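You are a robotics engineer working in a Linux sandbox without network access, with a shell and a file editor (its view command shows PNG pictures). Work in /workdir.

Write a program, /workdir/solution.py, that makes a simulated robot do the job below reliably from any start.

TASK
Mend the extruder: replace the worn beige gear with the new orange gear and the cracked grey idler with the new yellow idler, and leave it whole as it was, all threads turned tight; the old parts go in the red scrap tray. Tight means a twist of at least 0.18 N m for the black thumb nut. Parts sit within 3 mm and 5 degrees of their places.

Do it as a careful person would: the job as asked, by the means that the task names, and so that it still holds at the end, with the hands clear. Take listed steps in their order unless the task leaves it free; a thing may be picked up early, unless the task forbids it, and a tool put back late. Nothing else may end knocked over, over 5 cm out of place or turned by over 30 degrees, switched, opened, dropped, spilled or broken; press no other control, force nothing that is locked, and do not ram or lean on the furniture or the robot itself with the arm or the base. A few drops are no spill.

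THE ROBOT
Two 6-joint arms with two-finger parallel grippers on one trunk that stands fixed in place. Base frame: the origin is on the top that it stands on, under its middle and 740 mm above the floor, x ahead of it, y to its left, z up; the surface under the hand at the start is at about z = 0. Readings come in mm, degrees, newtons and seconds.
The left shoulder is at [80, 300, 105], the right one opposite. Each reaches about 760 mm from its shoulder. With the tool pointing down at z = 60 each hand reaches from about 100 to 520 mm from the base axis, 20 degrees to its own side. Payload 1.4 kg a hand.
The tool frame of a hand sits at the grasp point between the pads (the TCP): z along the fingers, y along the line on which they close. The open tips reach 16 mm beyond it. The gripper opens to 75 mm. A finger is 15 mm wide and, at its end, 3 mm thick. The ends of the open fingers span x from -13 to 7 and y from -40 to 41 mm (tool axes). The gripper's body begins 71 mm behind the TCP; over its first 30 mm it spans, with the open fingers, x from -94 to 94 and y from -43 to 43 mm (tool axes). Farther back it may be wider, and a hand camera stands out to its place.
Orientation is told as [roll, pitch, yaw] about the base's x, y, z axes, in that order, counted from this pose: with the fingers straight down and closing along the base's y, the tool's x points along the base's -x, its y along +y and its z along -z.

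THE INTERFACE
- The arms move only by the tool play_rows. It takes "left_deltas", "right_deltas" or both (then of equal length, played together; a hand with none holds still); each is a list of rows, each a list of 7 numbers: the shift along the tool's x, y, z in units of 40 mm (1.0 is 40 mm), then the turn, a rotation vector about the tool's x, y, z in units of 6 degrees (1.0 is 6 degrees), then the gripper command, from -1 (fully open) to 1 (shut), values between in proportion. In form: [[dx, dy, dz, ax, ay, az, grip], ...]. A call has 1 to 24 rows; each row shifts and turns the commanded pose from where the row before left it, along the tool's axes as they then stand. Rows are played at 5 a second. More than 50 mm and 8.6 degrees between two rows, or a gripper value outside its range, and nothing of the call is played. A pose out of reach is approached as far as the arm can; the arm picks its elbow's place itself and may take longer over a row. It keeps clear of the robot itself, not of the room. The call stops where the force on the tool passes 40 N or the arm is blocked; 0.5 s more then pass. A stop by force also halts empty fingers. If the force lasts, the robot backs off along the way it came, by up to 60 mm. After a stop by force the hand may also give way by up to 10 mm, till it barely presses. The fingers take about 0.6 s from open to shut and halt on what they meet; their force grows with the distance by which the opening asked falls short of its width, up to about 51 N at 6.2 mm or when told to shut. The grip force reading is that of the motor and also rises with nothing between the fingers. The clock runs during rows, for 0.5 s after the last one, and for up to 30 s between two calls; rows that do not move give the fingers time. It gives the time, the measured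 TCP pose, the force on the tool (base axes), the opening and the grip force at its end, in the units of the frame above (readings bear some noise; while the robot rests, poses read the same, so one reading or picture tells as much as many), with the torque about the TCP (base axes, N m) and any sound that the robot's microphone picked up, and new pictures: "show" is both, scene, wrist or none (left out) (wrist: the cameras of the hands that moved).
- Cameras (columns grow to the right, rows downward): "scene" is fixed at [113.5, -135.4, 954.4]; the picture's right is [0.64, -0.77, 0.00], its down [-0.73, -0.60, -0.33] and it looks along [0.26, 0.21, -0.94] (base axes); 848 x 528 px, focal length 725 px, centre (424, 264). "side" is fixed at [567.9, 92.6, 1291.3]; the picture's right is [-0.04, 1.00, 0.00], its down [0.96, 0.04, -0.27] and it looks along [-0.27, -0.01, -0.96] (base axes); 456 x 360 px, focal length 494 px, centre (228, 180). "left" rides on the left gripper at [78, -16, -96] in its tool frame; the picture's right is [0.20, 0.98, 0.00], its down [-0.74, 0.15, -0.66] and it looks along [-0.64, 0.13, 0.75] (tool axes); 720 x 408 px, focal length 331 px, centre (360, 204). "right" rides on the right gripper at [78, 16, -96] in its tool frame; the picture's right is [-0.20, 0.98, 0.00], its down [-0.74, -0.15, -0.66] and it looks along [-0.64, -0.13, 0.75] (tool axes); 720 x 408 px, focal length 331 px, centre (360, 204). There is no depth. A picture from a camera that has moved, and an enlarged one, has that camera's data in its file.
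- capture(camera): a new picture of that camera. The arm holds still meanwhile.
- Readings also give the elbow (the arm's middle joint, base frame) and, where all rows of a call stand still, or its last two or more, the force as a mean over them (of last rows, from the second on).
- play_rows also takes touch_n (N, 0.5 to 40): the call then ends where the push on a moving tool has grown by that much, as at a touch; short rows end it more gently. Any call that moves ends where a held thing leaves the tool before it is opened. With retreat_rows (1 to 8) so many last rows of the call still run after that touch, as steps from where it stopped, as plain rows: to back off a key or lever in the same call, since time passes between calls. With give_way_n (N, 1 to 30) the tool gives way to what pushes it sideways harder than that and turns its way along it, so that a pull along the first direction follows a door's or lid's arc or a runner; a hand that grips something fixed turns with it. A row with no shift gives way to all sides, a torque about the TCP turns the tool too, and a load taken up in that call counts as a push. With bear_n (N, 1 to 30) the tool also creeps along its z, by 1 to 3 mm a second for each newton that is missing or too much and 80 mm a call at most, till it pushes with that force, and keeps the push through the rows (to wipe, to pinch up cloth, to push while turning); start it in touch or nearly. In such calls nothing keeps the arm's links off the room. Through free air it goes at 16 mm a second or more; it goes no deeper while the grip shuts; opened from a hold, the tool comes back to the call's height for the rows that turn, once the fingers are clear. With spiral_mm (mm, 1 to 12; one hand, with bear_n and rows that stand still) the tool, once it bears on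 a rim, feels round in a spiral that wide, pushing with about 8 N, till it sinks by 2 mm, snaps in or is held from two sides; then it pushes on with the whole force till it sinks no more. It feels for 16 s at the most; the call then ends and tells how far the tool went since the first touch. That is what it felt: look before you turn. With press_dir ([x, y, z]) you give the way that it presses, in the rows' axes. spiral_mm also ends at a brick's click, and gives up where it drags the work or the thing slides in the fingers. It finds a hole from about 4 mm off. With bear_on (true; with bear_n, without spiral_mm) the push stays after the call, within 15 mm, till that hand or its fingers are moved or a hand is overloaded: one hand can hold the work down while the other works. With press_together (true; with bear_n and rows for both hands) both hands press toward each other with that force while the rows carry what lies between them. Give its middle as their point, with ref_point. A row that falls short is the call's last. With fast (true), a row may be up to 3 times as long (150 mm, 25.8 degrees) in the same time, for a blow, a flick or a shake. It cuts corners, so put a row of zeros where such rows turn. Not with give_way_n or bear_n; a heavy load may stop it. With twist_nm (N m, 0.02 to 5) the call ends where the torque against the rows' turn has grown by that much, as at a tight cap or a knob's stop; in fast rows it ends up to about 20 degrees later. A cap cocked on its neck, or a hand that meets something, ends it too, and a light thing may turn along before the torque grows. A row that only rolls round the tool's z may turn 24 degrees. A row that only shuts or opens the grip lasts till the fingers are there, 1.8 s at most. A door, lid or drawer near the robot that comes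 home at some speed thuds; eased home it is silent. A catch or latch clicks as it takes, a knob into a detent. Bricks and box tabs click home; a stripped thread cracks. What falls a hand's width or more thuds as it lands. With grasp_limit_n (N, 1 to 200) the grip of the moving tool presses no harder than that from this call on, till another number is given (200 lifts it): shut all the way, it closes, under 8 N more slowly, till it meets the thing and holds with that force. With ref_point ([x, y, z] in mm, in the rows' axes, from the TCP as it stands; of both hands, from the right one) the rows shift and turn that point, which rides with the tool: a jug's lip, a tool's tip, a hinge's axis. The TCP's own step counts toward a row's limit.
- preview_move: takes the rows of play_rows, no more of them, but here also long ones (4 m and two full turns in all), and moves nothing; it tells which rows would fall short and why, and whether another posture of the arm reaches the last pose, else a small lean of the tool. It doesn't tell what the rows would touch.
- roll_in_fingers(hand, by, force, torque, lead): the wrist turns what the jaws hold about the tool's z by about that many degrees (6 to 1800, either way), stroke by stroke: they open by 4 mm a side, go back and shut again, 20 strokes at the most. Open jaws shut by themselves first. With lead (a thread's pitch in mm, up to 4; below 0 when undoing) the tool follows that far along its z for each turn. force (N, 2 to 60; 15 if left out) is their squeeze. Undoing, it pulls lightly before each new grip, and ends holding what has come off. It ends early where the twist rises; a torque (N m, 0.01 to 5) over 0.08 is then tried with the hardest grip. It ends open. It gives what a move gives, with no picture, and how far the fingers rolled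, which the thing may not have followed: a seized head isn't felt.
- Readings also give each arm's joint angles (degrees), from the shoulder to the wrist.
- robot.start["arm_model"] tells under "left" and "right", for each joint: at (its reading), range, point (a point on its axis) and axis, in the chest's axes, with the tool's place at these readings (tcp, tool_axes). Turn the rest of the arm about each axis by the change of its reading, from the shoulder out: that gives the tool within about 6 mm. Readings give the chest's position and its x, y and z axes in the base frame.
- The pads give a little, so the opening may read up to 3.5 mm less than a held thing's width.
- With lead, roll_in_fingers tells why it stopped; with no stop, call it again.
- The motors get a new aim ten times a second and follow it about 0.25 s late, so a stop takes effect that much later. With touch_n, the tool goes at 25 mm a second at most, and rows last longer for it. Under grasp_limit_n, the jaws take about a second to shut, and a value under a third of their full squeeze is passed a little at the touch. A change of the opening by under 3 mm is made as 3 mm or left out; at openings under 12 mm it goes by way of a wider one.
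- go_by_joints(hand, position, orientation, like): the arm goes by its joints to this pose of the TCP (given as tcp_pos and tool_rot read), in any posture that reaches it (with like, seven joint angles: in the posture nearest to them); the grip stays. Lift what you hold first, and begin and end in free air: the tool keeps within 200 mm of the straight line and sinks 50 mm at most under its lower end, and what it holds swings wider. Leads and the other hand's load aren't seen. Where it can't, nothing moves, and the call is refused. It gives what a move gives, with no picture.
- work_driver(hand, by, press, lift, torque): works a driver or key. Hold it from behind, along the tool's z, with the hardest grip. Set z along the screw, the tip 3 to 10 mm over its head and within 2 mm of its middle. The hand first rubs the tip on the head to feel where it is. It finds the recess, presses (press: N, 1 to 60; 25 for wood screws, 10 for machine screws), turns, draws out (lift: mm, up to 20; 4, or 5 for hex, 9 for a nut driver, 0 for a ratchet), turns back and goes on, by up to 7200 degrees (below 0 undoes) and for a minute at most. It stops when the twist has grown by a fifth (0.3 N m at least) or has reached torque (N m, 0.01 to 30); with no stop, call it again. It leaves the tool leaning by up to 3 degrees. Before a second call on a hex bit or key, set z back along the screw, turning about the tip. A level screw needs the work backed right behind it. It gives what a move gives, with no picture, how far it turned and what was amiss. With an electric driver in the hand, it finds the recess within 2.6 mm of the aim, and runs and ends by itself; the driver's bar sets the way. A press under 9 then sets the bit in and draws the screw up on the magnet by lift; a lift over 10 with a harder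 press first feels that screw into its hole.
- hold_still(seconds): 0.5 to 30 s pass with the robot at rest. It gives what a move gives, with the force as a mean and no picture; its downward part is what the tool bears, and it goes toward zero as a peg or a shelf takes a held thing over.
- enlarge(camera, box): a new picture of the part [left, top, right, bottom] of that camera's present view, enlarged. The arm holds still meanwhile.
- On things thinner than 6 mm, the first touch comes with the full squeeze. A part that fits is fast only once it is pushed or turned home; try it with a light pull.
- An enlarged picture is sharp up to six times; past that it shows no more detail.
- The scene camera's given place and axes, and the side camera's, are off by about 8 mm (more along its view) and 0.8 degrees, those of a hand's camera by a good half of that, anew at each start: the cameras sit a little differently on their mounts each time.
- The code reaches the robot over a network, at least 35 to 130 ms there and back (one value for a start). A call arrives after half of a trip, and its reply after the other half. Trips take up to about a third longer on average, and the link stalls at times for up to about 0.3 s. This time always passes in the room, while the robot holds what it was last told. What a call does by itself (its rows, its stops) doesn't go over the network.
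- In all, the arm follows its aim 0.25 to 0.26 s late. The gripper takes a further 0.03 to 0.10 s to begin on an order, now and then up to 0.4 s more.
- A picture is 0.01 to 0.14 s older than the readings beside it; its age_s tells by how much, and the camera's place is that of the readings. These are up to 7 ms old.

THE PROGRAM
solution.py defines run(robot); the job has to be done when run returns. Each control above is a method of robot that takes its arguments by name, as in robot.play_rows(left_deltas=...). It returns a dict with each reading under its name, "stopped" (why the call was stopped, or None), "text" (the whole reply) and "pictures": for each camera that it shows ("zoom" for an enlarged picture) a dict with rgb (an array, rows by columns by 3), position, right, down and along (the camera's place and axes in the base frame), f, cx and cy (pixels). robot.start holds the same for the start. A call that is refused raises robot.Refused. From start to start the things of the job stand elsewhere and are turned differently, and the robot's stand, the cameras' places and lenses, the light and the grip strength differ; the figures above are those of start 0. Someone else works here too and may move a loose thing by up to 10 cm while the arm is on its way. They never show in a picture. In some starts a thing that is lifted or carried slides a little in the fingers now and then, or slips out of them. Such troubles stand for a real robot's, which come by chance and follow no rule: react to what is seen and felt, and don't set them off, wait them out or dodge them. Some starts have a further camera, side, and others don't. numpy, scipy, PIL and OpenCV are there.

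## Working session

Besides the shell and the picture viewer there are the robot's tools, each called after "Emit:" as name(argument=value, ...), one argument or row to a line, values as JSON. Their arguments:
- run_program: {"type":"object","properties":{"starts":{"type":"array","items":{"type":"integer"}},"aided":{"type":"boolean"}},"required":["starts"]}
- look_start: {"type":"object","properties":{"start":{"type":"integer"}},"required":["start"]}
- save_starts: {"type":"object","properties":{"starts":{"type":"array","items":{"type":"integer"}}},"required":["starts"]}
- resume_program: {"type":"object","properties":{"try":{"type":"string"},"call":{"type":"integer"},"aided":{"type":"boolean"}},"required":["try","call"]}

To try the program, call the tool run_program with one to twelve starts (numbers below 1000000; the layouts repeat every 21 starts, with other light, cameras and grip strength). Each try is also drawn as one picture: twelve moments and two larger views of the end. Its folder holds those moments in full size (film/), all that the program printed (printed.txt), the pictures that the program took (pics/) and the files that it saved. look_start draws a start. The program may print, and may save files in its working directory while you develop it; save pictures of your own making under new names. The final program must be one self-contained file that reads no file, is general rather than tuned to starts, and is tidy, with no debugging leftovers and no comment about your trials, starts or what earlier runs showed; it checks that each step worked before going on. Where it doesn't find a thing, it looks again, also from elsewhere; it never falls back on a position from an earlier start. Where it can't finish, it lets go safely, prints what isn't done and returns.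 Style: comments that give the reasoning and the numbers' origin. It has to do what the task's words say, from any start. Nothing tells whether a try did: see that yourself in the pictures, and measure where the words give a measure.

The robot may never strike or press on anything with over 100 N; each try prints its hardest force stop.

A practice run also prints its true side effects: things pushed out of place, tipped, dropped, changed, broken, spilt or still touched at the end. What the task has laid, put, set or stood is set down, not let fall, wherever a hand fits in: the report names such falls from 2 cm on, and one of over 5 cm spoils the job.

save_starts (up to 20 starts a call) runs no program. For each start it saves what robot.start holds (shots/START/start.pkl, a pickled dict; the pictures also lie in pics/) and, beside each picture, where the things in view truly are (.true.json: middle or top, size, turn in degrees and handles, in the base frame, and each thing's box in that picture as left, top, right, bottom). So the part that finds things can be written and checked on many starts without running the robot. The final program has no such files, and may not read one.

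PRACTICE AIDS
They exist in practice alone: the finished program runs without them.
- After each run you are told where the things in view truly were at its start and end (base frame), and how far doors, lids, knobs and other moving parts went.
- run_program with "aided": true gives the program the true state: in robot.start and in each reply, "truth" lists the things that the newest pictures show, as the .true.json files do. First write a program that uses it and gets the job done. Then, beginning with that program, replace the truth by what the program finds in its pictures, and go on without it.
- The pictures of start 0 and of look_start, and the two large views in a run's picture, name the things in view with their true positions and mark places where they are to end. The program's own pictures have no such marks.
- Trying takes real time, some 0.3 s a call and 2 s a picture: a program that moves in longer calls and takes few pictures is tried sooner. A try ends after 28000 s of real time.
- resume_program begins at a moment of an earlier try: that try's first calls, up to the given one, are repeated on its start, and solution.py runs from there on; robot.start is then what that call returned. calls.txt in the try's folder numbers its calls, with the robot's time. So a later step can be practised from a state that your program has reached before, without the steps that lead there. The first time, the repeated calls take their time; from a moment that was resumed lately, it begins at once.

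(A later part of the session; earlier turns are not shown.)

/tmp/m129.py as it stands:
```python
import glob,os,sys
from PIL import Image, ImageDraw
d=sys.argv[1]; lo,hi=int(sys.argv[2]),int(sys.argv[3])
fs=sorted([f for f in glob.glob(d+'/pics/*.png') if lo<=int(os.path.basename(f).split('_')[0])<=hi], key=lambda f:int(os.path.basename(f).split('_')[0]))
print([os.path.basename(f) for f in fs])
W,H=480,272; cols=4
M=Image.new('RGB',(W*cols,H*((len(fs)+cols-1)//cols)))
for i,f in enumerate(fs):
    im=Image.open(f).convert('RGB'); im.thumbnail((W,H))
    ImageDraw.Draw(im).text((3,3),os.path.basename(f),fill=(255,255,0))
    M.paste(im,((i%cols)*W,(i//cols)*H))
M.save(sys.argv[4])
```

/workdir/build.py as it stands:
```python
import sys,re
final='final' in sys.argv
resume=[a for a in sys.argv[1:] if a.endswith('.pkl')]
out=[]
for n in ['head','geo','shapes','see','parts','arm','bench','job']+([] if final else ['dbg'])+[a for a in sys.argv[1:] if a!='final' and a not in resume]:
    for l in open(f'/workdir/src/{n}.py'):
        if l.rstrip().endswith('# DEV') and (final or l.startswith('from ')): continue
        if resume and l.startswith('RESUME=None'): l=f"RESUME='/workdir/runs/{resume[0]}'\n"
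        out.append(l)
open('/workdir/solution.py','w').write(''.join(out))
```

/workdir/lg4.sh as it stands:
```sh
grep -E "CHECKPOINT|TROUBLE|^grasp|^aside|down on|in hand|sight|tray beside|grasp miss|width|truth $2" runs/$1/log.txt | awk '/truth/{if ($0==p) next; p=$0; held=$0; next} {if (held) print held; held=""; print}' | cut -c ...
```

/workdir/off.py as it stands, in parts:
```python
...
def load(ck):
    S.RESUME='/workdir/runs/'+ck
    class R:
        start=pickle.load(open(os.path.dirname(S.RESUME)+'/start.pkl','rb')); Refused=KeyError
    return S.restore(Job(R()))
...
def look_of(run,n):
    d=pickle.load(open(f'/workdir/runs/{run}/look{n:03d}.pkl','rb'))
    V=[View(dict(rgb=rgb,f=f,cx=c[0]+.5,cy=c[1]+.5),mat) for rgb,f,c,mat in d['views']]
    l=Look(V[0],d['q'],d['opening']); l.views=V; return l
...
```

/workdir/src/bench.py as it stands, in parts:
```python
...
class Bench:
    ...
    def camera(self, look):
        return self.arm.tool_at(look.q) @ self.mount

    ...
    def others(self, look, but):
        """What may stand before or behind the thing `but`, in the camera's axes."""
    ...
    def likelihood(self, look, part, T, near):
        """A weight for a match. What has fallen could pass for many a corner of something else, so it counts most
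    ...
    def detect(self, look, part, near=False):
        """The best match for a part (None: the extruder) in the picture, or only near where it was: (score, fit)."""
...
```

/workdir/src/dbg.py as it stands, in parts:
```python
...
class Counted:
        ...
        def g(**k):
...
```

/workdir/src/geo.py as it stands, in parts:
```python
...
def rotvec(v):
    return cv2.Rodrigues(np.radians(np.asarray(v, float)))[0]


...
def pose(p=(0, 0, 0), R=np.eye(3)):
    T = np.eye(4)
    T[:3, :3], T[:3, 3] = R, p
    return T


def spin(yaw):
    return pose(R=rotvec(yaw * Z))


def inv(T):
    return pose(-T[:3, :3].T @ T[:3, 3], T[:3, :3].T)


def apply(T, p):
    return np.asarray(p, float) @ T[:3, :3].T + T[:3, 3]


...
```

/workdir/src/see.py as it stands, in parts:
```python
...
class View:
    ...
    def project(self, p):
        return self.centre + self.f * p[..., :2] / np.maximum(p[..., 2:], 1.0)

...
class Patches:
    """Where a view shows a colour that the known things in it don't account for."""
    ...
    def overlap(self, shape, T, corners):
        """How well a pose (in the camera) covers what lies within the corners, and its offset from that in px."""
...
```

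Emit:
resume_program(
  try="076_start129",
  call=123,
)

```text
start 129: the program ran to its end; ended at 2151 s after 1271 calls; force stops 0; side effects: ext gear old was dropped, not set down; picture: runs/078_start129/film.png
truly, at the start (base frame, mm): orange gear middle [164.0, 465.0, 12.0], turned 23.0 degrees; yellow idler middle [370.0, 591.0, 6.0], turned 160.0 degrees; extruder cover middle [280.0, 320.0, 84.0], turned -90.0 degrees; black thumb nut middle [280.0, 330.0, 94.0], turned -90.0 degrees; worn beige gear middle [280.0, 330.0, 67.0], turned -90.0 degrees; cracked grey idler middle [280.0, 355.0, 73.0], turned -90.0 degrees; red scrap tray top [295.0, 172.0, 4.0], turned -90.0 degrees; black terminal plug middle [354.0, -308.0, 18.0], turned -90.0 degrees; motor pinion middle [280.0, 295.0, 60.0], turned to 0.0 degrees (shut 0.0, open 360.0); green terminal plug middle [312.0, -282.0, 18.0], turned -90.0 degrees; orange terminal plug middle [312.0, -334.0, 18.0], turned -90.0 degrees; plug holder middle [290.0, -308.0, 8.0], turned -90.0 degrees; grey relay middle [268.0, -282.0, 23.0], turned -90.0 degrees; memory stick middle [268.0, -334.0, 28.0], turned -90.0 degrees; extruder leaflet middle [574.0, 381.0, 133.0], turned -76.0 degrees; red scrap tray middle [295.0, 172.0, 12.0], turned -90.0 degrees
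truly, at the end (base frame, mm): orange gear middle [280.0, 330.0, 67.0], turned -58.0 degrees; yellow idler middle [280.0, 355.0, 73.0], turned -90.0 degrees; extruder cover middle [280.0, 320.0, 84.0], turned -90.0 degrees; black thumb nut middle [280.0, 330.0, 95.0], turned -121.0 degrees; worn beige gear middle [122.0, 373.0, 27.0], turned -111.0 degrees; cracked grey idler middle [322.0, 171.0, 10.0], turned -90.0 degrees; red scrap tray top [301.0, 170.0, 4.0], turned -90.0 degrees; black terminal plug middle [354.0, -308.0, 18.0], turned -90.0 degrees; green terminal plug middle [312.0, -282.0, 18.0], turned -90.0 degrees; orange terminal plug middle [312.0, -334.0, 18.0], turned -90.0 degrees; plug holder middle [290.0, -308.0, 8.0], turned -90.0 degrees; grey relay middle [268.0, -282.0, 23.0], turned -90.0 degrees; memory stick middle [268.0, -334.0, 28.0], turned -90.0 degrees; fan bridge middle [425.0, -130.0, 23.0], turned -90.0 degrees; red fuse middle [228.0, -282.0, 16.0], turned -90.0 degrees; blue fuse middle [228.0, -334.0, 16.0], turned -90.0 degrees
truly, parts that move: motor pinion turns from 0 (shut) to 360 (open) degrees: 0 at the start, 0 to 0 on the way, 0 at the end
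Trouble: it slipped out of the fingers
Trouble: the old gear is not where it was
Trouble: the arm was stopped (out of reach)
Trouble: the old gear was not found
Trouble: the old gear was not found
Trouble: the old gear was not found
Trouble: the old gear was not found
Trouble: the old gear was not found
Trouble: the old gear was not found
Trouble: the old gear was not found
Trouble: the old gear was not found
Trouble: the old gear was not found
Trouble: the old gear was not found
Trouble: the old gear was not found
Trouble: the old gear was not found
Trouble: the old gear was not found
Not done: the old gear is not in the scrap tray
```

```bash
cd /workdir && sh lg4.sh 078_start129 black 100
```

```text
down on thumb nut 0.01 [274.76 226.42   4.07] [142.85   4.86]
down on thumb nut 0.56 [322.09 137.52  16.14] [-100.32  177.87]
down on, closer 0.82 [322.19 137.55  15.8 ] 178.21
tray beside 0.63 [302.02 173.49   4.24] [302.1  171.48   3.68] 0.72
grasp thumb nut 25.40 [-0.    3.32 -5.39] lean 165.00 tool 15.00
  grasp miss 2.63 [-0.19 -0.4  -2.62  0.13 -0.17 -0.31]
  width 23.00
  in hand thumb nut 0.76 [3.76 0.18 7.7 ] [  0.09 164.18  -0.63]
CHECKPOINT call 160 t 280.20 stack ['old gear', 'old idler', 'cover'] held thumb nut real 266.44
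aside thumb nut 95.20 [154.9   40.    13.19] 179.77 tilt 179.12 tool 15.82 24655
CHECKPOINT call 173 t 301.50 stack ['old gear', 'old idler', 'cover'] held None real 289.82
  grasp miss -0.01 [-0.7   0.26  0.01  0.   -0.19  0.09]
  width 27.00
  in hand cover 0.77 [-7.55 -0.02 19.14] [0.38 3.27 0.33]
CHECKPOINT call 190 t 324.80 stack ['old gear', 'old idler'] held cover real 312.67
aside cover 3.95 [115.14 533.31   0.  ] 99.76 tilt 0.00 tool 3.29 9015
CHECKPOINT call 200 t 342.40 stack ['old gear', 'old idler'] held None real 334.90
  grasp miss -0.27 [ 0.16  0.23  0.27  0.1  -0.29  0.15]
  width 65.20
  in hand old idler 0.79 [-0.11  0.05 18.53] [ 0.11 -1.04  0.04]
CHECKPOINT call 217 t 366.90 stack ['old gear'] held old idler real 358.59
down on scrap tray 0.89 [308.49 169.14   3.82] [179.95   1.  ]
down on scrap tray 0.80 [307.57 169.29   3.8 ] [179.48   1.73]
CHECKPOINT call 241 t 395.90 stack ['old gear'] held None real 395.22
  grasp miss -0.16 [-0.42  0.31  0.16 -0.1  -0.02 -0.14]
  width 18.80
  in hand old gear 0.30 [ 0.   0.  28.5] [0. 0. 0.]
CHECKPOINT call 258 t 418.60 stack [] held old gear real 417.27
TROUBLE it slipped out of the fingers 
CHECKPOINT call 260 t 422.20 stack [] held old gear real 419.81
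down on old gear 0.04 [298.65 170.11   3.89] [-26.66   6.25]
down on old gear 0.02 [304.19 180.79   4.46] [-27.76  21.07]
sight old gear 0.62 [254.41 -46.01  28.54] [-179.46  170.59]
down on old gear 0.45 [252.89 -57.94  21.13] [-160.49  162.25]
down on, closer 0.42 [253.42 -57.48  22.71] 161.53
grasp old gear 53 [-0.   -3.11 -5.29] lean 165.00 tool 3.50
TROUBLE the old gear is not where it was 
CHECKPOINT call 313 t 497.30 stack [] held None real 482.37
down on old gear 0.33 [250.49 -57.51  22.33] [-49.1  154.49]
down on old gear 0.35 [251.09 -60.39  14.48] [-35.43 159.04]
sight old gear 0.62 [128.93 386.53  35.78] [-22.32  89.8 ]
down on old gear 0.35 [132.62 385.59  34.25] [-18.73  87.83]
down on old gear 0.40 [133.81 386.98  23.98] [-18.85  88.67]
down on, closer 0.63 [136.19 385.72  29.23] 90.68
grasp old gear 53 [ -0.   -13.49  -1.49] lean 120.00 tool 45.50
  grasp miss 11.78 [  0.85   1.73 -11.78  -0.3    0.51  -0.1 ]
TROUBLE the arm was stopped (out of reach) 
CHECKPOINT call 396 t 593.60 stack [] held None real 562.63
down on old gear 0.36 [133.18 385.09  33.68] [-16.89  87.76]
down on old gear 0.32 [137.43 383.66  41.69] [-165.42   91.29]
sight old gear 0.47 [132.31 388.08  34.99] [-19.5   90.78]
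down on old gear 0.38 [132.65 385.33  34.01] [-15.69  87.61]
down on old gear 0.30 [136.64 386.54  34.64] [-22.89  90.74]
sight old gear 0.38 [252.49 -48.95  26.04] [-80.09 172.83]
sight old gear 0.40 [129.39 386.29  36.62] [-27.89  90.09]
TROUBLE the old gear was not found 
CHECKPOINT call 481 t 714.40 stack [] held None real 669.15
down on new gear 0.73 [171.98 466.15   3.25] [-0.77  1.3 ]
grasp new gear 20 [ 0.   0.  28.5] lean 0.00 tool 0.00
  grasp miss 0.87 [-1.02 -0.48 -0.87  0.01  0.01 -0.26]
  width 18.80
  in hand new gear 0.68 [ 0.87  0.08 29.68] [0.15 0.18 0.26]
CHECKPOINT call 506 t 750.50 stack [] held new gear real 695.40
  in hand new gear 0.65 [ 0.77  0.06 29.75] [0.2  0.03 0.31]
CHECKPOINT call 525 t 777.80 stack ['new gear'] held None real 727.43
down on new idler 0.86 [383.75 590.2    0.14] [-110.68    2.32]
grasp new idler 66 [ 0.   -1.57 18.9 ] lean 7.50 tool 7.50
  grasp miss 0.70 [-0.31  0.24 -0.7  -0.21  0.11  0.19]
  width 65.20
  in hand new idler 0.78 [-1.41  0.03 19.34] [ 0.42 -7.3  -0.45]
CHECKPOINT call 554 t 819.40 stack ['new gear'] held new idler real 761.27
  in hand new idler 0.77 [-1.47 -0.02 21.13] [ 0.63 -8.21  0.21]
  in hand new idler 0.76 [-1.43  0.   21.14] [ 0.52 -7.94  0.18]
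CHECKPOINT call 574 t 851.40 stack ['new gear', 'new idler'] held None real 802.69
down on cover 0.90 [115.08 531.42  -1.61] [100.26   4.05]
grasp cover 28 [ 0.   9.  17.5] lean 0.00 tool 0.00
  grasp miss 0.72 [ 0.11 -0.27 -0.72  0.09  0.02 -0.1 ]
  width 27.20
  in hand cover 0.79 [-9.35  0.05 17.98] [-0.46  0.22  0.06]
CHECKPOINT call 603 t 886.60 stack ['new gear', 'new idler'] held cover real 830.95
  in hand cover 0.81 [-9.25 -0.   17.74] [-0.16  0.1   0.16]
  in hand cover 0.82 [-9.27  0.01 17.76] [-0.19  0.11  0.14]
CHECKPOINT call 621 t 910.80 stack ['new gear', 'new idler', 'cover'] held None real 862.46
down on thumb nut 0.83 [155.13  38.89  15.38] [178.06 177.43]
down on, closer 0.93 [154.57  38.99  14.26] 178.34
grasp thumb nut 25.40 [ 0.   -8.95 -4.67] lean 142.50 tool 37.50
  grasp miss 1.69 [ 0.91 -1.08 -1.62 -0.05  0.12 -0.18]
  width 23.00
  in hand thumb nut 0.86 [-5.02  0.13  9.71] [   0.17 -143.74    0.53]
CHECKPOINT call 655 t 951.50 stack ['new gear', 'new idler', 'cover'] held thumb nut real 900.49
aside thumb nut 59.23 [134.52 561.93  15.63] -61.29 tilt 105.00 tool 38.74 14161
CHECKPOINT call 670 t 975.70 stack ['new gear', 'new idler', 'cover'] held None real 928.62
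down on thumb nut 0.88 [127.39 554.     1.16] [166.57   0.94]
down on, closer 0.96 [127.61 554.1    1.6 ] 0.34
grasp thumb nut 25.40 [ 0.  0. 19.] lean 0.00 tool 0.00
  grasp miss 0.55 [ 0.15  0.13 -0.55  0.05 -0.37  0.05]
  width 23.00
  in hand thumb nut 0.94 [ 0.65  0.51 20.11] [-1.2  -1.58 -0.05]
CHECKPOINT call 700 t 1009.40 stack ['new gear', 'new idler', 'cover'] held thumb nut real 956.00
  in hand thumb nut 0.96 [ 0.72  0.47 20.03] [-0.58 -1.64 -0.04]
```

View /workdir/runs/078_start129/film.png

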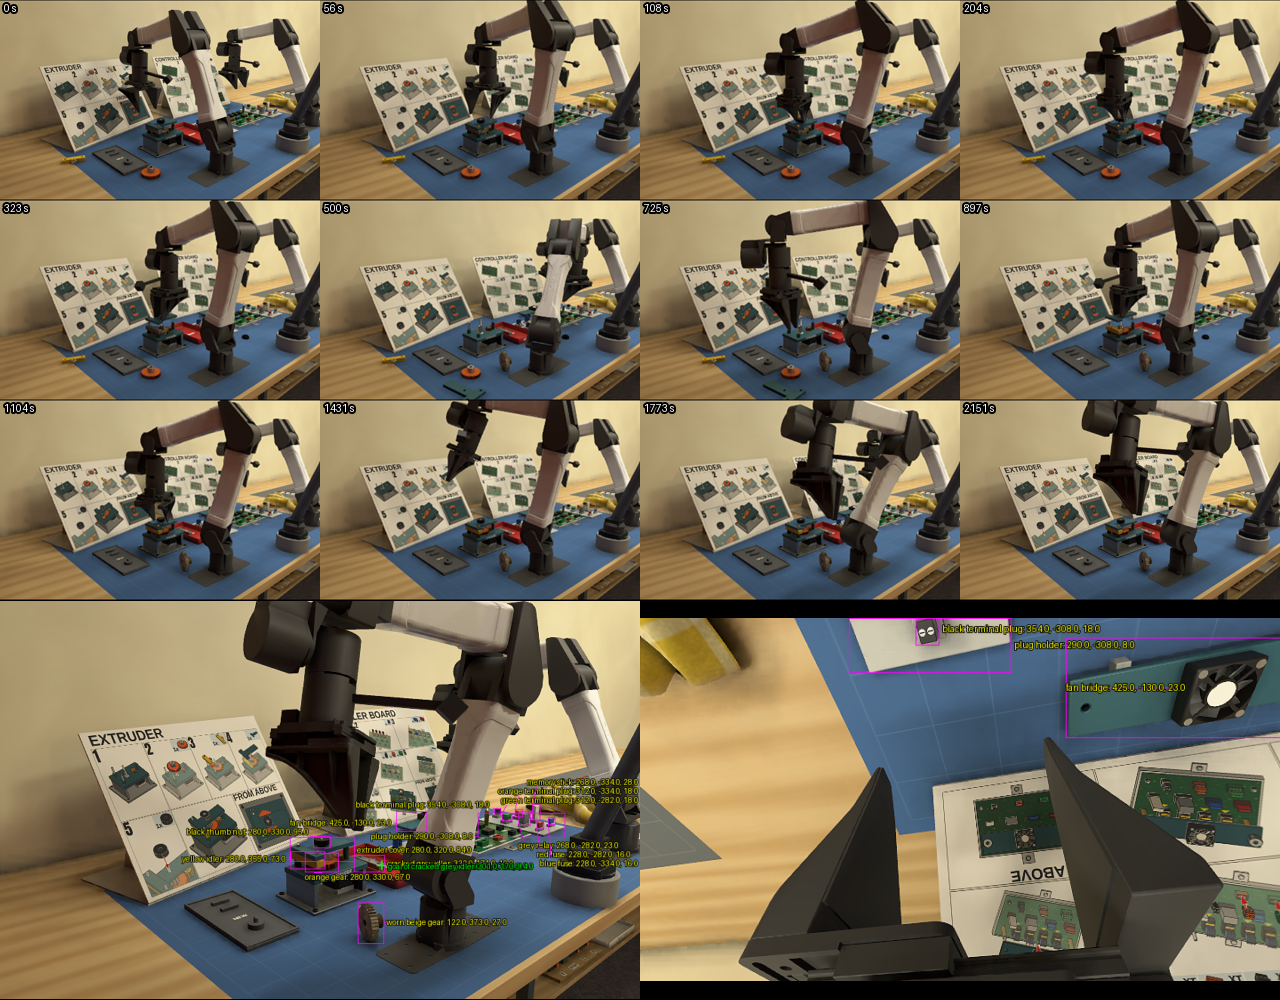

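```bash
cd /workdir && grep -n "CHECKPOINT call 241" -A60 runs/078_start129/log.txt | cut -c1-220 | sed -n 1,62p; ls runs/078_start129/pics | grep png | sort -n | awk -F_ '$1>285 && $1<345' | tr '\n' ' '
```

```text
199:CHECKPOINT call 241 t 395.90 stack ['old gear'] held None real 395.22
200-  play 3 [-0.23 -0.66  1.07 -0.78 -0.37 -0.29] [-3.7, 3.9, -3.9] -0.04 75.00 None 
201-  resync [-0.21 -0.57  0.88 -0.54 -0.34 -0.27] None 
202-  play 10 [ 0.23  0.45 -0.58 -0.49  0.47  0.49] [3.9, -1.3, 3.0] 0.04 75.00 None 
203-  play 3 [ 0.07  0.23 -0.56  0.69  0.09  0.1 ] [3.4, -0.8, 2.8] -0.03 75.00 None 
204-  play 2 [ 0.01  0.28 -0.57  0.55  0.09  0.14] [3.6, -0.1, 2.7] 0.00 36.00 None 
205-  play 10 [-0.2  -0.92 -0.65  0.72 -0.54 -0.48] [0.2, 0.6, 3.6] -0.04 36.00 None 
206-  miss [-0.38 -0.37 -1.32 -0.22 -0.04  0.17]
207-LOOK 27 t 405.70 tcp [287.85 329.76 109.56]
208-  fit 27 extruder q 0.77 n 730 match 0.94 area 18673 [ 0.06 -0.31  0.23 -0.21 -0.02 -0.12]
209-  learn [-0.06  0.31 -0.23  0.21  0.02  0.12] -> [-0.01 -0.41 -0.51 -1.37  0.83  1.6   0.15  0.09] [288.18 329.97  -0.26]
210-  fit 27 old gear q 0.72 n 306 match 0.88 area 6496 [ 0.04 -0.2  -0.34  0.02  0.3   2.63]
211-  fit 27 old gear q 0.72 n 306 match 0.88 area 6501 [ 0.03 -0.16 -4.27  0.03  0.31  2.63]
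212-  fit 27 old gear q 0.37 n 304 match 0.81 area 6831 [-0.06  0.2  -2.39 -0.34  0.01  1.36]
213-  seated old gear [-0.01 -0.2  -0.34  0.01  0.3   5.28]
214-  play 20 [-0.15 -0.77 -0.62  0.53 -0.55 -0.22] [0.0, 1.5, 2.6] -0.06 36.00 None 
215-  grasp miss -0.16 [-0.42  0.31  0.16 -0.1  -0.02 -0.14]
216-  play 2 [-0.15 -0.66 -0.62  0.52 -0.55 -0.23] [0.5, 0.4, 2.2] -0.04 18.80 None 
217-  width 18.80
218-  play 20 [ 0.02  0.48  1.13 -0.98 -0.5  -0.18] [-1.6, 0.5, -3.9] -0.03 18.80 None 
219-  play 3 [ 0.06  0.03  0.9  -0.5  -0.49 -0.14] [-1.8, 1.2, -3.5] -0.05 10.50 None 
220-  resync [-0.01 -0.01  0.94  0.14 -0.59 -0.22] stopped (left hand): the held thing left the tool; the commanded pose is now the measured one stopped (left hand): the held thing left the tool; the commanded pose is no
221-LOOK 28 t 418.60 tcp [284.82 329.05 157.54]
222-  fit 28 old gear q 0.21 n 280 match 0.05 area 7859 [-0.6   1.63  0.62  8.19  0.98  0.56]
223-  fit 28 old gear q 0.22 n 285 match 0.04 area 7303 [-0.97 -0.12 -0.07  7.38 -0.4  -0.04]
224-  fit 28 old gear q 0.23 n 289 match 0.08 area 7242 [-1.04  1.25  1.03  5.81  1.14  1.91]
225-  fit 28 old gear q 0.24 n 277 match 0.05 area 5922 [ -1.24  -7.26 -15.81  11.19   2.7   -0.04]
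226-  fit 28 old gear q 0.30 n 282 match 0.06 area 5735 [ -2.36  -8.29 -11.9    9.97   0.88  -0.7 ]
227-  in hand old gear 0.30 [ 0.   0.  28.5] [0. 0. 0.]
228-CHECKPOINT call 258 t 418.60 stack [] held old gear real 417.27
229-  play 10 [ 0.16 -0.82  1.74  0.52 -0.8  -0.21] [-3.7, 3.9, -3.6] -0.06 0.00 None 
230-TROUBLE it slipped out of the fingers 
231-CHECKPOINT call 260 t 422.20 stack [] held old gear real 419.81
232-  play 2 [ 0.19 -0.82  1.74  0.52 -0.79 -0.29] [-1.6, 2.7, -2.8] -0.03 16.00 None 
233-  play 2 [ 0.03  0.64  0.12  0.47 -0.8  -0.64] [4.1, -2.5, 2.5] -0.08 16.00 None 
234-  play 1 [ 0.03  0.64  0.12  0.47 -0.8  -0.64] [5.6, -2.5, 3.8] -0.05 16.00 None 
235-  play 2 [ 0.11  0.64  0.11  0.47 -0.72 -0.26] [2.4, -1.4, 2.1] -0.02 74.80 None 
236-  play 10 [-0.14 -0.73  0.01  0.65 -1.51 -0.52] [1.6, 0.0, 2.3] -0.06 74.80 None 
237-LOOK 29 t 429.20 tcp [293.64 171.32 130.27]
238-  fit 29 old gear q 0.29 n 137 match 0.31 area 4405 [ 1.69 -0.21  3.82 -6.06 -1.53  3.7 ]
239-down on old gear 0.04 [298.65 170.11   3.89] [-26.66   6.25]
240-  play 3 [-0.07 -0.93  1.85 -0.79 -1.53 -0.56] [-3.6, 3.9, -3.6] -0.06 74.80 None 
241-  resync [-0.16 -0.53  0.82 -0.5  -0.9  -0.31] None 
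242-  play 31 [  3.62   1.75  -1.58  -0.49  -0.21 -36.21] [4.1, -3.4, 2.4] -0.08 74.80 None 
243-  play 31 [ 0.26  0.77 -0.67 -0.46 -0.17 -0.74] [5.5, -2.4, 2.4] -0.08 74.80 None 
244-  play 1 [ 0.26  0.77 -0.67 -0.46 -0.17 -0.65] [3.9, -2.3, 3.1] -0.07 74.80 None 
245-  play 10 [-0.45 -0.47 -0.62  0.55 -0.73 -0.76] [1.5, 0.3, 2.4] -0.06 74.80 None 
246-LOOK 30 t 442.20 tcp [300.4  173.94 134.23]
247-  fit 30 old gear q 0.41 n 136 match 0.27 area 4167 [ 5.46  9.02  3.66  7.93 19.52  2.58]
248-down on old gear 0.02 [304.19 180.79   4.46] [-27.76  21.07]
249-  play 3 [-0.43 -0.6   0.93 -0.65 -0.7  -0.44] [-4.6, 1.8, -3.5] -0.03 74.80 None 
250-  resync [-0.44 -0.65  0.97 -0.65 -0.7  -0.44] None 
251-  play 25 [-0.28  0.58  1.   -0.56 -1.16  2.03] [-0.7, 0.3, -3.2] 0.02 74.80 None 
252-  play 25 [-0.15  0.65  0.94 -0.56 -0.77  0.59] [0.0, 1.8, -3.8] 0.01 74.80 None 
253-  play 2 [-0.24  0.67  0.75 -0.52 -0.76  0.48] [-0.7, 1.5, -3.7] 0.06 3.50 None 
254-  play 14 [-0.4  -0.67  1.09 -0.59 -1.04 -0.46] [1.2, 3.8, -6.1] -0.07 3.50 None 
255-LOOK 31 t 455.50 tcp [207.95  76.73 250.26]
256-  play 9 [ 0.08  0.39  0.51 -0.55 -0.36  0.11] [0.2, -1.4, -0.4] 0.01 3.50 None 
257-LOOK 32 t 458.00 tcp [302.09 177.7  249.52]
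258-  play 9 [-0.02  0.58  0.08 -0.3   0.23  0.24] [1.4, -2.3, 0.1] 0.10 3.50 None 
259-LOOK 33 t 460.40 tcp [331.25 317.08 251.42]
291_left.png 292_zoom.png 299_left.png 300_zoom.png 310_left.png 319_left.png 328_left.png 330_left.png 332_left.png 334_left.png 336_left.png 338_left.png 
```

```bash
cd /workdir && awk '/CHECKPOINT call 313/{p=1} p{print} /CHECKPOINT call 396/{exit}' runs/078_start129/log.txt | grep -v "^  fit" | cut -c1-330 | tail -42; ls *.py
```

```text
  preview [111.81 385.48 128.43] row 19: the arm would meet of 21
  play 3 [-0.14 -0.31  1.48 -1.18 -0.81 -0.26] [-2.9, 0.4, -3.8] -0.03 74.80 None 
  resync [-0.15 -0.1   1.05 -0.59 -0.63 -0.27] None 
  play 23 [ 0.28 -0.14  0.81 -0.54  0.77 -0.7 ] [1.9, -2.7, -4.2] -0.06 74.80 None 
  play 1 [ 0.27 -0.15  0.82 -0.53  0.77 -0.62] [1.1, -2.9, -4.0] -0.08 74.80 None 
  play 10 [-0.61 -0.52 -0.74  0.67 -0.52 -0.59] [-2.0, 0.3, 3.8] -0.08 74.80 None 
LOOK 49 t 570.30 tcp [133.02 393.81 134.12]
down on old gear 0.40 [133.81 386.98  23.98] [-18.85  88.67]
LOOK 50 t 570.30 tcp [133.02 393.81 134.12]
down on, closer 0.63 [136.19 385.72  29.23] 90.68
  preview [132.81 375.97  39.45] row 15: the arm would meet of 21
  preview [133.38 374.2   39.12] row 15: the arm would meet of 21
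  preview [134.93 391.05  63.9 ] row 14: the arm would meet of 21
  preview [133.79 377.65  39.7 ] row 15: the arm would meet of 21
  preview [134.5  375.65  39.49] row 15: the arm would meet of 21
  preview [128.78 394.28  62.03] row 14: the arm would meet of 21
  preview [135.52 377.23  39.66] row 15: the arm would meet of 21
  preview [134.72 379.38  39.68] row 15: the arm would meet of 21
  preview [133.26 380.16  39.43] row 15: the arm would meet of 21
  preview [133.98 371.68  39.37] row 15: the arm would meet of 21
  preview [135.67 372.8   40.29] row 15: the arm would meet of 21
  preview [132.96 370.5   39.35] row 15: the arm would meet of 21
  preview [137.41 374.27  41.17] row 15: the arm would meet of 21
  preview [131.97 383.06  40.82] row 15: the arm would meet of 21
  preview [134.76 384.07  41.4 ] row 15: the arm would meet of 21
  preview [108.01 383.56  40.71] row 19: the arm would meet of 21
grasp old gear 53 [ -0.   -13.49  -1.49] lean 120.00 tool 45.50
  play 3 [-0.09 -0.22  0.96 -0.65  0.16 -0.32] [-2.6, -1.7, -4.2] -0.07 74.80 None 
  resync [-0.06 -0.07  0.85 -0.35  0.23 -0.28] None 
  play 12 [ 0.17 -0.38  0.71 -0.61  1.1   0.77] [1.6, -5.4, -3.2] 0.02 74.80 None 
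  play 7 [ 0.42 -0.77 -0.79  0.38 -0.66 -0.21] [0.8, 0.3, 2.1] 0.01 74.80 None 
  play 2 [ 0.42 -0.68 -0.61  0.31 -0.66 -0.17] [0.8, -0.1, 3.0] -0.01 68.80 None 
  play 10 [-0.44 -0.74 -0.38  0.81 -0.76 -0.68] [-1.0, 0.7, 1.2] 0.00 68.80 None 
  miss [ 1.47 -1.41  0.57  0.33  0.19  0.06]
  play 10 [-0.16 -0.85 -0.42  0.77 -0.73 -0.25] [-1.2, 0.4, 2.6] 0.03 68.80 None 
  miss [ 0.28 -1.27  0.31 -0.09  0.12 -0.14]
LOOK 51 t 587.40 tcp [122.66 405.39  58.24]
  play 20 [-1.47 -0.29 -3.05  3.58  0.56 -1.42] [-1.5, 1.4, 1.4] -0.08 68.80 None 
  grasp miss 11.78 [  0.85   1.73 -11.78  -0.3    0.51  -0.1 ]
  play 8 [ 0.83 -0.62  2.35 -2.28 -1.03  0.38] [-1.6, -1.6, 1.7] -0.03 68.80 None left hand out of reach, approached as far as the arm can: row 2 (row 2: the arm would meet the robot's body; short by 3.0 mm and 0.0 degrees)
TROUBLE the arm was stopped (out of reach) 
CHECKPOINT call 396 t 593.60 stack [] held None real 562.63
build.py
cls.py
d1.py
d2.py
dev.py
dims.py
mkck.py
mont.py
off.py
ov.py
solution.py
sub.py
t1.py
t10.py
t11.py
t12.py
t13.py
t14.py
t15.py
t16.py
t17.py
t18.py
t19.py
t2.py
t20.py
t21.py
t22.py
t23.py
t24.py
t25.py
t26.py
t27.py
t28.py
t29.py
t3.py
t30.py
t31.py
t32.py
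t33.py
t34.py
t35.py
t36.py
t37.py
t38.py
t39.py
t4.py
t40.py
t41.py
t42.py
t43.py
t44.py
t5.py
t6.py
t7.py
t8.py
t9.py
```

```bash
cd /workdir && python3 /tmp/m129.py runs/078_start129 405 480 /tmp/m129c.png
```

```text
['405_left.png', '414_left.png', '415_left.png', '416_zoom.png', '442_left.png', '443_zoom.png', '456_left.png', '466_left.png', '474_left.png', '476_left.png', '478_left.png', '480_left.png']
```

View /tmp/m129c.png

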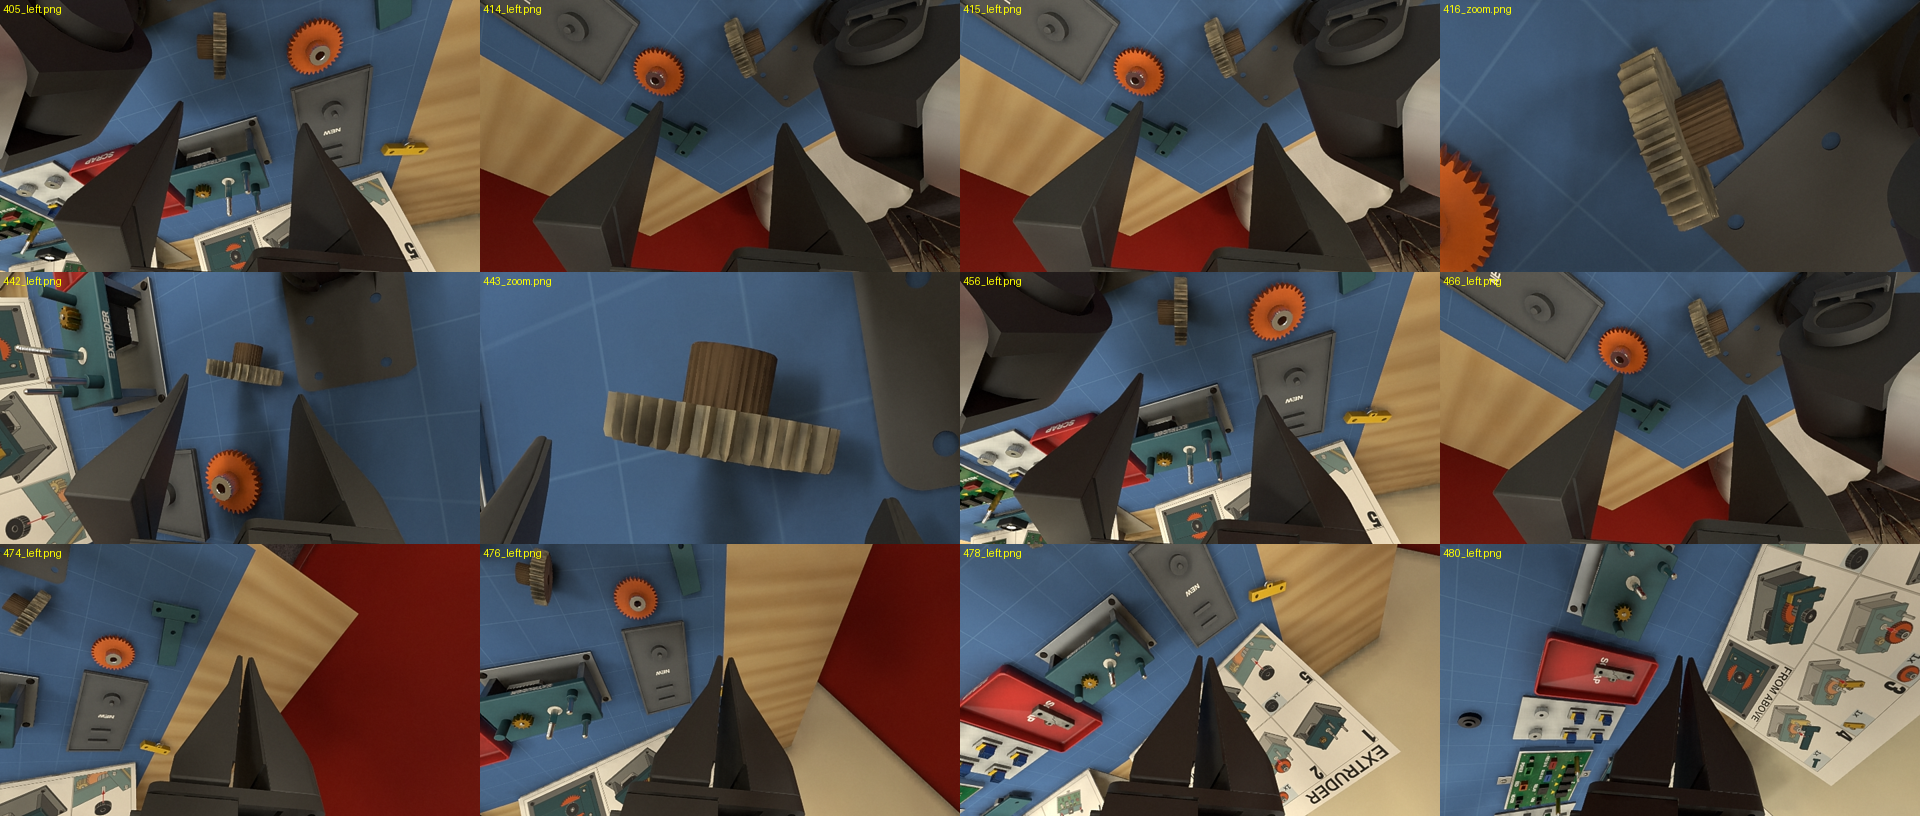

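```bash
cd /workdir && cat off.py && ls -t t*.py | head -3 && cat t41.py | head -40 && grep -n "class Patches" -A60 src/see.py
```

```text
import sys,pickle,os
sys.path.insert(0,'/workdir'); os.chdir('/tmp')
import solution as S, numpy as np
from solution import *
def load(ck):
    S.RESUME='/workdir/runs/'+ck
    class R:
        start=pickle.load(open(os.path.dirname(S.RESUME)+'/start.pkl','rb')); Refused=KeyError
    return S.restore(Job(R()))
def draw_map(b,name='/workdir/v/map.png'):
    im=np.zeros(b.CELLS+(3,),np.uint8); im[...,0]=np.clip(b.room*3,0,255); im[...,2]=(b.leaflets<0)*255; im[...,1]=(b.room>0)*60
    im=cv2.resize(im[::-1,::-1],None,fx=4,fy=4,interpolation=cv2.INTER_NEAREST)
    px=lambda p:(int((b.CELLS[1]-1-(p[1]-b.CORNER[1])/b.CELL)*4),int((b.CELLS[0]-1-(p[0]-b.CORNER[0])/b.CELL)*4))
    for sh,T in [(p.shape,p.pose) for p in b.parts+[b.tray] if p.pose is not None]+[(b.assembly(),b.extruder)]:
        for p in apply(T,sh.points): cv2.circle(im,px(p),0,(255,255,255))
    for p in ((0,0),(60,300)): cv2.circle(im,px(p),5,(0,255,0))
    cv2.imwrite(name,im)
import glob
def cks(run): return sorted((f.split('runs/')[1] for f in glob.glob(f'/workdir/runs/{run}/ck*')),key=lambda s:int(s.split('ck')[-1][:-4]))
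def look_of(run,n):
    d=pickle.load(open(f'/workdir/runs/{run}/look{n:03d}.pkl','rb'))
    V=[View(dict(rgb=rgb,f=f,cx=c[0]+.5,cy=c[1]+.5),mat) for rgb,f,c,mat in d['views']]
    l=Look(V[0],d['q'],d['opening']); l.views=V; return l
QUIET[0]=True
Counted.preview_move=lambda s,**k:dict(text='')
def job_at(run,n):
    """job restored from a look file (map drawn from the first survey)"""
    S.RESUME=None
    class R:
        start=pickle.load(open(f'/workdir/runs/{run}/start.pkl','rb')); Refused=KeyError
        def preview_move(s,**k): return dict(text='')
    j=Job(R()); b=j.bench; d=pickle.load(open(f'/workdir/runs/{run}/look{n:03d}.pkl','rb')); P={p.name:p for p in b.parts}
    b.mount=d['mount']; b.extruder=d['extruder']; j.arm.error=d['error']
    looks=[look_of(run,k) for k in range(2,8)]; b.draw_map(looks); b.tray.pose=levelled(j.best_sight(looks,b.tray)[1].pose); QUIET[0]=True
    b.stack=[P[k] for k in d['stack']]; b.held=P.get(d['held']); b.in_hand=d['in_hand']
    for k,v in d['poses'].items(): P[k].pose=v
    j.arm.q=d['q']; j.arm.take_aim(d['q']); return j
t41.py
t40.py
t23.py
from off import *
for ck in (138,139,145):
    d=pickle.load(open(f'/workdir/runs/073_start116/ck{ck}.pkl','rb')); print(d['arm']['q'].round(1), d['reply']['left_tcp_pos'])
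j=load('073_start116/ck138.pkl'); a=j.arm
for h in range(0,130,15):
    q=a.chain.leaning_ik(raised(a.command,h),a.aim); print(h,q.round(0),a.chain.fk(q)[:3,3].round(0))
222:class Patches:
223-    """Where a view shows a colour that the known things in it don't account for."""
224-
225-    def __init__(self, view, colour, known):
226-        self.view, self.colour = view, colour
227-        coarse = np.dstack(np.meshgrid(*[np.arange(2, size, 4) for size in view.size]))
228-        depth, theirs = first_hit(known, view.rays(coarse.reshape(-1, 2)), 2.5)
229-        self.depth, self.unclear = (
230-            cv2.resize(np.float32(a).reshape(coarse.shape[:2]), tuple(view.size), interpolation=cv2.INTER_NEAREST)
231-            for a in (depth, shows_as(theirs, colour) | (theirs == METAL) | (depth < 140) & (theirs == BLACK)))
232-        self.mask = shows_as(view.colours, colour) & (self.unclear == 0)
233-
234-    def blobs(self):
235-        mask = opened(self.mask, 3)
236-        count, labels = cv2.connectedComponents(cv2.dilate(mask.astype(np.uint8), np.ones((7, 7))))
237-        blobs = [np.argwhere((labels == k) & mask)[:, ::-1] for k in range(1, count)]
238-        return [blob for blob in blobs if len(blob) > 60]
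239-
240-    def overlap(self, shape, T, corners):
241-        """How well a pose (in the camera) covers what lies within the corners, and its offset from that in px."""
242-        view = self.view
243-        uv = np.r_[np.clip(view.project(apply(T, shape.points[::3])), 0, view.size - 1), corners]
244-        grid = np.stack(np.meshgrid(*np.linspace(uv.min(0), uv.max(0), 24).T), -1).reshape(-1, 2)
245-        (u, v), (depth, colour) = grid.T.astype(int), first_hit([(shape, T)], view.rays(grid))
246-        tells = (self.unclear[v, u] == 0) & ((depth < self.depth[v, u] + 8) | np.isinf(depth)) & (colour != METAL)
247-        expected, found = tells & (colour == self.colour), tells & self.mask[v, u]
248-        if not expected.any() or not found.any():
249-            return 0.0, np.zeros(2)
250-        return (expected & found).sum() / (expected | found).sum(), grid[found].mean(0) - grid[expected].mean(0)
```

```bash
cd /workdir && grep -E "^LOOK|down on old gear|sight old" runs/078_start129/log.txt | grep -B1 -E "down on old|sight old" | grep -v "^--" | cut -c1-90 | paste - - | head -40
```

```text
LOOK 29 t 429.20 tcp [293.64 171.32 130.27]	down on old gear 0.04 [298.65 170.11   3.89] [-26.66   6.25]
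LOOK 30 t 442.20 tcp [300.4  173.94 134.23]	down on old gear 0.02 [304.19 180.79   4.46] [-27.76  21.07]
LOOK 36 t 467.80 tcp [ 39.5  562.99 253.94]	sight old gear 0.62 [254.41 -46.01  28.54] [-179.46  170.59]
LOOK 37 t 486.90 tcp [260.55 -53.79 139.7 ]	down on old gear 0.45 [252.89 -57.94  21.13] [-160.49  162.25]
LOOK 40 t 508.70 tcp [257.76 -57.77 135.6 ]	down on old gear 0.33 [250.49 -57.51  22.33] [-49.1  154.49]
LOOK 41 t 520.60 tcp [257.12 -56.3  134.45]	down on old gear 0.35 [251.09 -60.39  14.48] [-35.43 159.04]
LOOK 47 t 543.60 tcp [ 21.88 472.61 219.  ]	sight old gear 0.62 [128.93 386.53  35.78] [-22.32  89.8 ]
LOOK 48 t 557.60 tcp [145.71 388.5  131.7 ]	down on old gear 0.35 [132.62 385.59  34.25] [-18.73  87.83]
LOOK 49 t 570.30 tcp [133.02 393.81 134.12]	down on old gear 0.40 [133.81 386.98  23.98] [-18.85  88.67]
LOOK 52 t 606.10 tcp [150.16 385.74 133.56]	down on old gear 0.36 [133.18 385.09  33.68] [-16.89  87.76]
LOOK 53 t 618.30 tcp [140.26 391.41 132.97]	down on old gear 0.32 [137.43 383.66  41.69] [-165.42   91.29]
LOOK 59 t 640.70 tcp [187.54 128.37 233.25]	sight old gear 0.47 [132.31 388.08  34.99] [-19.5   90.78]
LOOK 60 t 655.60 tcp [144.72 389.82 134.53]	down on old gear 0.38 [132.65 385.33  34.01] [-15.69  87.61]
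LOOK 61 t 669.60 tcp [141.58 403.72 135.49]	down on old gear 0.30 [136.64 386.54  34.64] [-22.89  90.74]
LOOK 67 t 693.20 tcp [206.53  77.11 249.64]	sight old gear 0.38 [252.49 -48.95  26.04] [-80.09 172.83]
LOOK 73 t 714.40 tcp [ 21.55 472.42 218.29]	sight old gear 0.40 [129.39 386.29  36.62] [-27.89  90.09]
LOOK 111 t 1254.90 tcp [187.31 128.41 235.51]	sight old gear 0.38 [132.63 388.51  35.89] [-19.65  91.01]
LOOK 117 t 1276.60 tcp [ 37.11 562.69 255.55]	sight old gear 0.37 [256.76 -36.01  32.  ] [167.16 149.25]
LOOK 123 t 1299.40 tcp [175.79 165.85 216.79]	sight old gear 0.36 [128.98 387.19  36.4 ] [-21.56  89.83]
LOOK 129 t 1323.70 tcp [ 28.39 510.64 240.12]	sight old gear 0.38 [131.86 388.65  35.04] [-18.48  90.99]
LOOK 135 t 1345.80 tcp [203.88  76.82 251.98]	sight old gear 0.37 [253.49 -47.03  28.18] [-165.6   170.84]
LOOK 141 t 1368.30 tcp [ 18.22 472.08 218.65]	sight old gear 0.40 [128.72 387.03  36.03] [-21.9   90.03]
LOOK 142 t 1383.50 tcp [141.59 387.51 133.23]	down on old gear 0.38 [131.95 386.02  34.66] [-17.15  88.69]
LOOK 143 t 1392.60 tcp [145.13 390.15 134.15]	down on old gear 0.36 [132.94 385.63  33.61] [-17.94  87.75]
LOOK 149 t 1414.60 tcp [188.12 126.7  235.13]	sight old gear 0.31 [251.2  -43.74  33.3 ] [ 17.35 140.29]
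LOOK 155 t 1436.30 tcp [ 39.27 562.67 256.55]	sight old gear 0.35 [259.34 -36.24  32.37] [-178.32  152.98]
LOOK 161 t 1458.70 tcp [176.59 164.32 216.18]	sight old gear 0.39 [350.96  88.39  22.47] [-78.95 167.4 ]
LOOK 167 t 1482.80 tcp [ 29.34 511.65 240.1 ]	sight old gear 0.36 [251.92 -45.9   31.54] [-148.42  168.38]
LOOK 173 t 1503.70 tcp [204.8   76.93 251.79]	sight old gear 0.36 [258.19 -36.8   32.59] [176.43 152.47]
LOOK 179 t 1526.80 tcp [ 18.66 471.95 219.76]	sight old gear 0.43 [346.91  92.2   28.12] [-73.03 172.79]
LOOK 180 t 1545.20 tcp [343.46  90.45 135.79]	down on old gear 0.31 [281.31 -44.44  39.09] [-82.97 141.26]
LOOK 181 t 1559.70 tcp [347.13  92.01 134.84]	down on old gear 0.14 [331.27  89.77  30.  ] [ 95.7 173.1]
LOOK 187 t 1583.40 tcp [ 31.5  511.78 238.69]	sight old gear 0.30 [132.09 388.81  34.19] [-18.65  90.79]
LOOK 193 t 1604.90 tcp [208.64  76.75 249.63]	sight old gear 0.39 [255.98 -36.31  32.74] [178.09 149.88]
LOOK 199 t 1627.90 tcp [ 20.74 473.53 216.53]	sight old gear 0.33 [338.86  97.78  28.52] [119.72 148.9 ]
LOOK 205 t 1652.10 tcp [189.57 128.88 230.85]	sight old gear 0.38 [250.31 -44.28  33.6 ] [-20.94 170.52]
LOOK 211 t 1673.10 tcp [ 38.78 563.97 251.43]	sight old gear 0.36 [255.94 -37.33  32.68] [178.23 152.21]
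LOOK 217 t 1695.80 tcp [176.79 165.22 214.13]	sight old gear 0.33 [349.33  85.9   24.1 ] [154.98 171.27]
LOOK 223 t 1720.10 tcp [ 29.86 511.13 235.58]	sight old gear 0.39 [251.25 -45.17  32.34] [-54.86 165.84]
LOOK 229 t 1741.20 tcp [207.35  77.21 247.71]	sight old gear 0.33 [250.69 -36.46  31.6 ] [108.65 152.52]
```

```bash
cd /workdir && python3 build.py && cat > t45.py <<'E'
from off import *
run='078_start129'
j=load(run+'/ck313.pkl'); b=j.bench; g=b.old_gear
ims=[]
for n in (37,40,48,49,52,53,60,61):
    l=look_of(run,n); cam=b.camera(l); v=l.views[0]
    g.pose=pose((132,386,34))@spin(-18)@pose(R=rotvec(90*X)) if n>41 else pose((253,-57,21))
    s,f=b.detect(l,g,near=True)
    loose=[(p.shape,inv(cam)@p.pose) for p in b.parts if p is not g and p.pose is not None]
    P=Patches(v,g.colour,b.others(l,g)+loose); seen=inv(cam)@f.pose
    size=np.prod(np.ptp(g.shape.points,axis=0)[:2])
    print(n,round(s,2),'q',round(f.quality,2),'ov',round(P.overlap(g.shape,seen,np.zeros((0,2)))[0],2),'inview',round(f.area*(apply(seen,g.shape.middle)[2]/v.f)**2/(.3*size),2),'lik',round(b.likelihood(l,g,f.pose,True),2),'match',round(f.match,2),f.pose[:3,3])
    im=v.rgb.astype(np.uint8).copy(); m=im.copy(); m[P.mask]=(255,0,255)
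    uv=v.project(apply(seen,g.shape.points)); c=uv.mean(0).astype(int); x0=np.clip(c[0]-80,0,560); y0=np.clip(c[1]-80,0,248)
    for u in uv.astype(int): cv2.circle(im,tuple(u),0,(0,255,0))
    ims.append(cv2.resize(np.vstack([im[y0:y0+160,x0:x0+160],m[y0:y0+160,x0:x0+160]]),None,fx=1.4,fy=1.4))
cv2.imwrite('/tmp/t45.png',np.hstack(ims)[...,::-1])
E
python3 t45.py
```

```text
37 0.37 q 0.57 ov 0.74 inview 1.86 lik 0.87 match 0.87 [255.42 -55.48  14.67]
40 0.29 q 0.55 ov 0.61 inview 2.0 lik 0.86 match 0.78 [255.1  -57.8   18.85]
48 0.33 q 0.89 ov 0.79 inview 0.63 lik 0.75 match 0.91 [132.65 386.73  35.15]
49 0.4 q 0.79 ov 0.73 inview 0.91 lik 0.75 match 0.99 [133.79 386.92  24.12]
52 0.36 q 0.97 ov 0.77 inview 0.64 lik 0.75 match 0.91 [133.18 385.09  33.68]
53 0.36 q 0.83 ov 0.72 inview 0.81 lik 0.75 match 0.97 [138.83 383.71  35.83]
60 0.36 q 0.96 ov 0.83 inview 0.64 lik 0.75 match 0.91 [132.74 385.28  33.81]
61 0.3 q 0.81 ov 0.63 inview 0.79 lik 0.75 match 0.99 [136.55 386.54  34.5 ]
```

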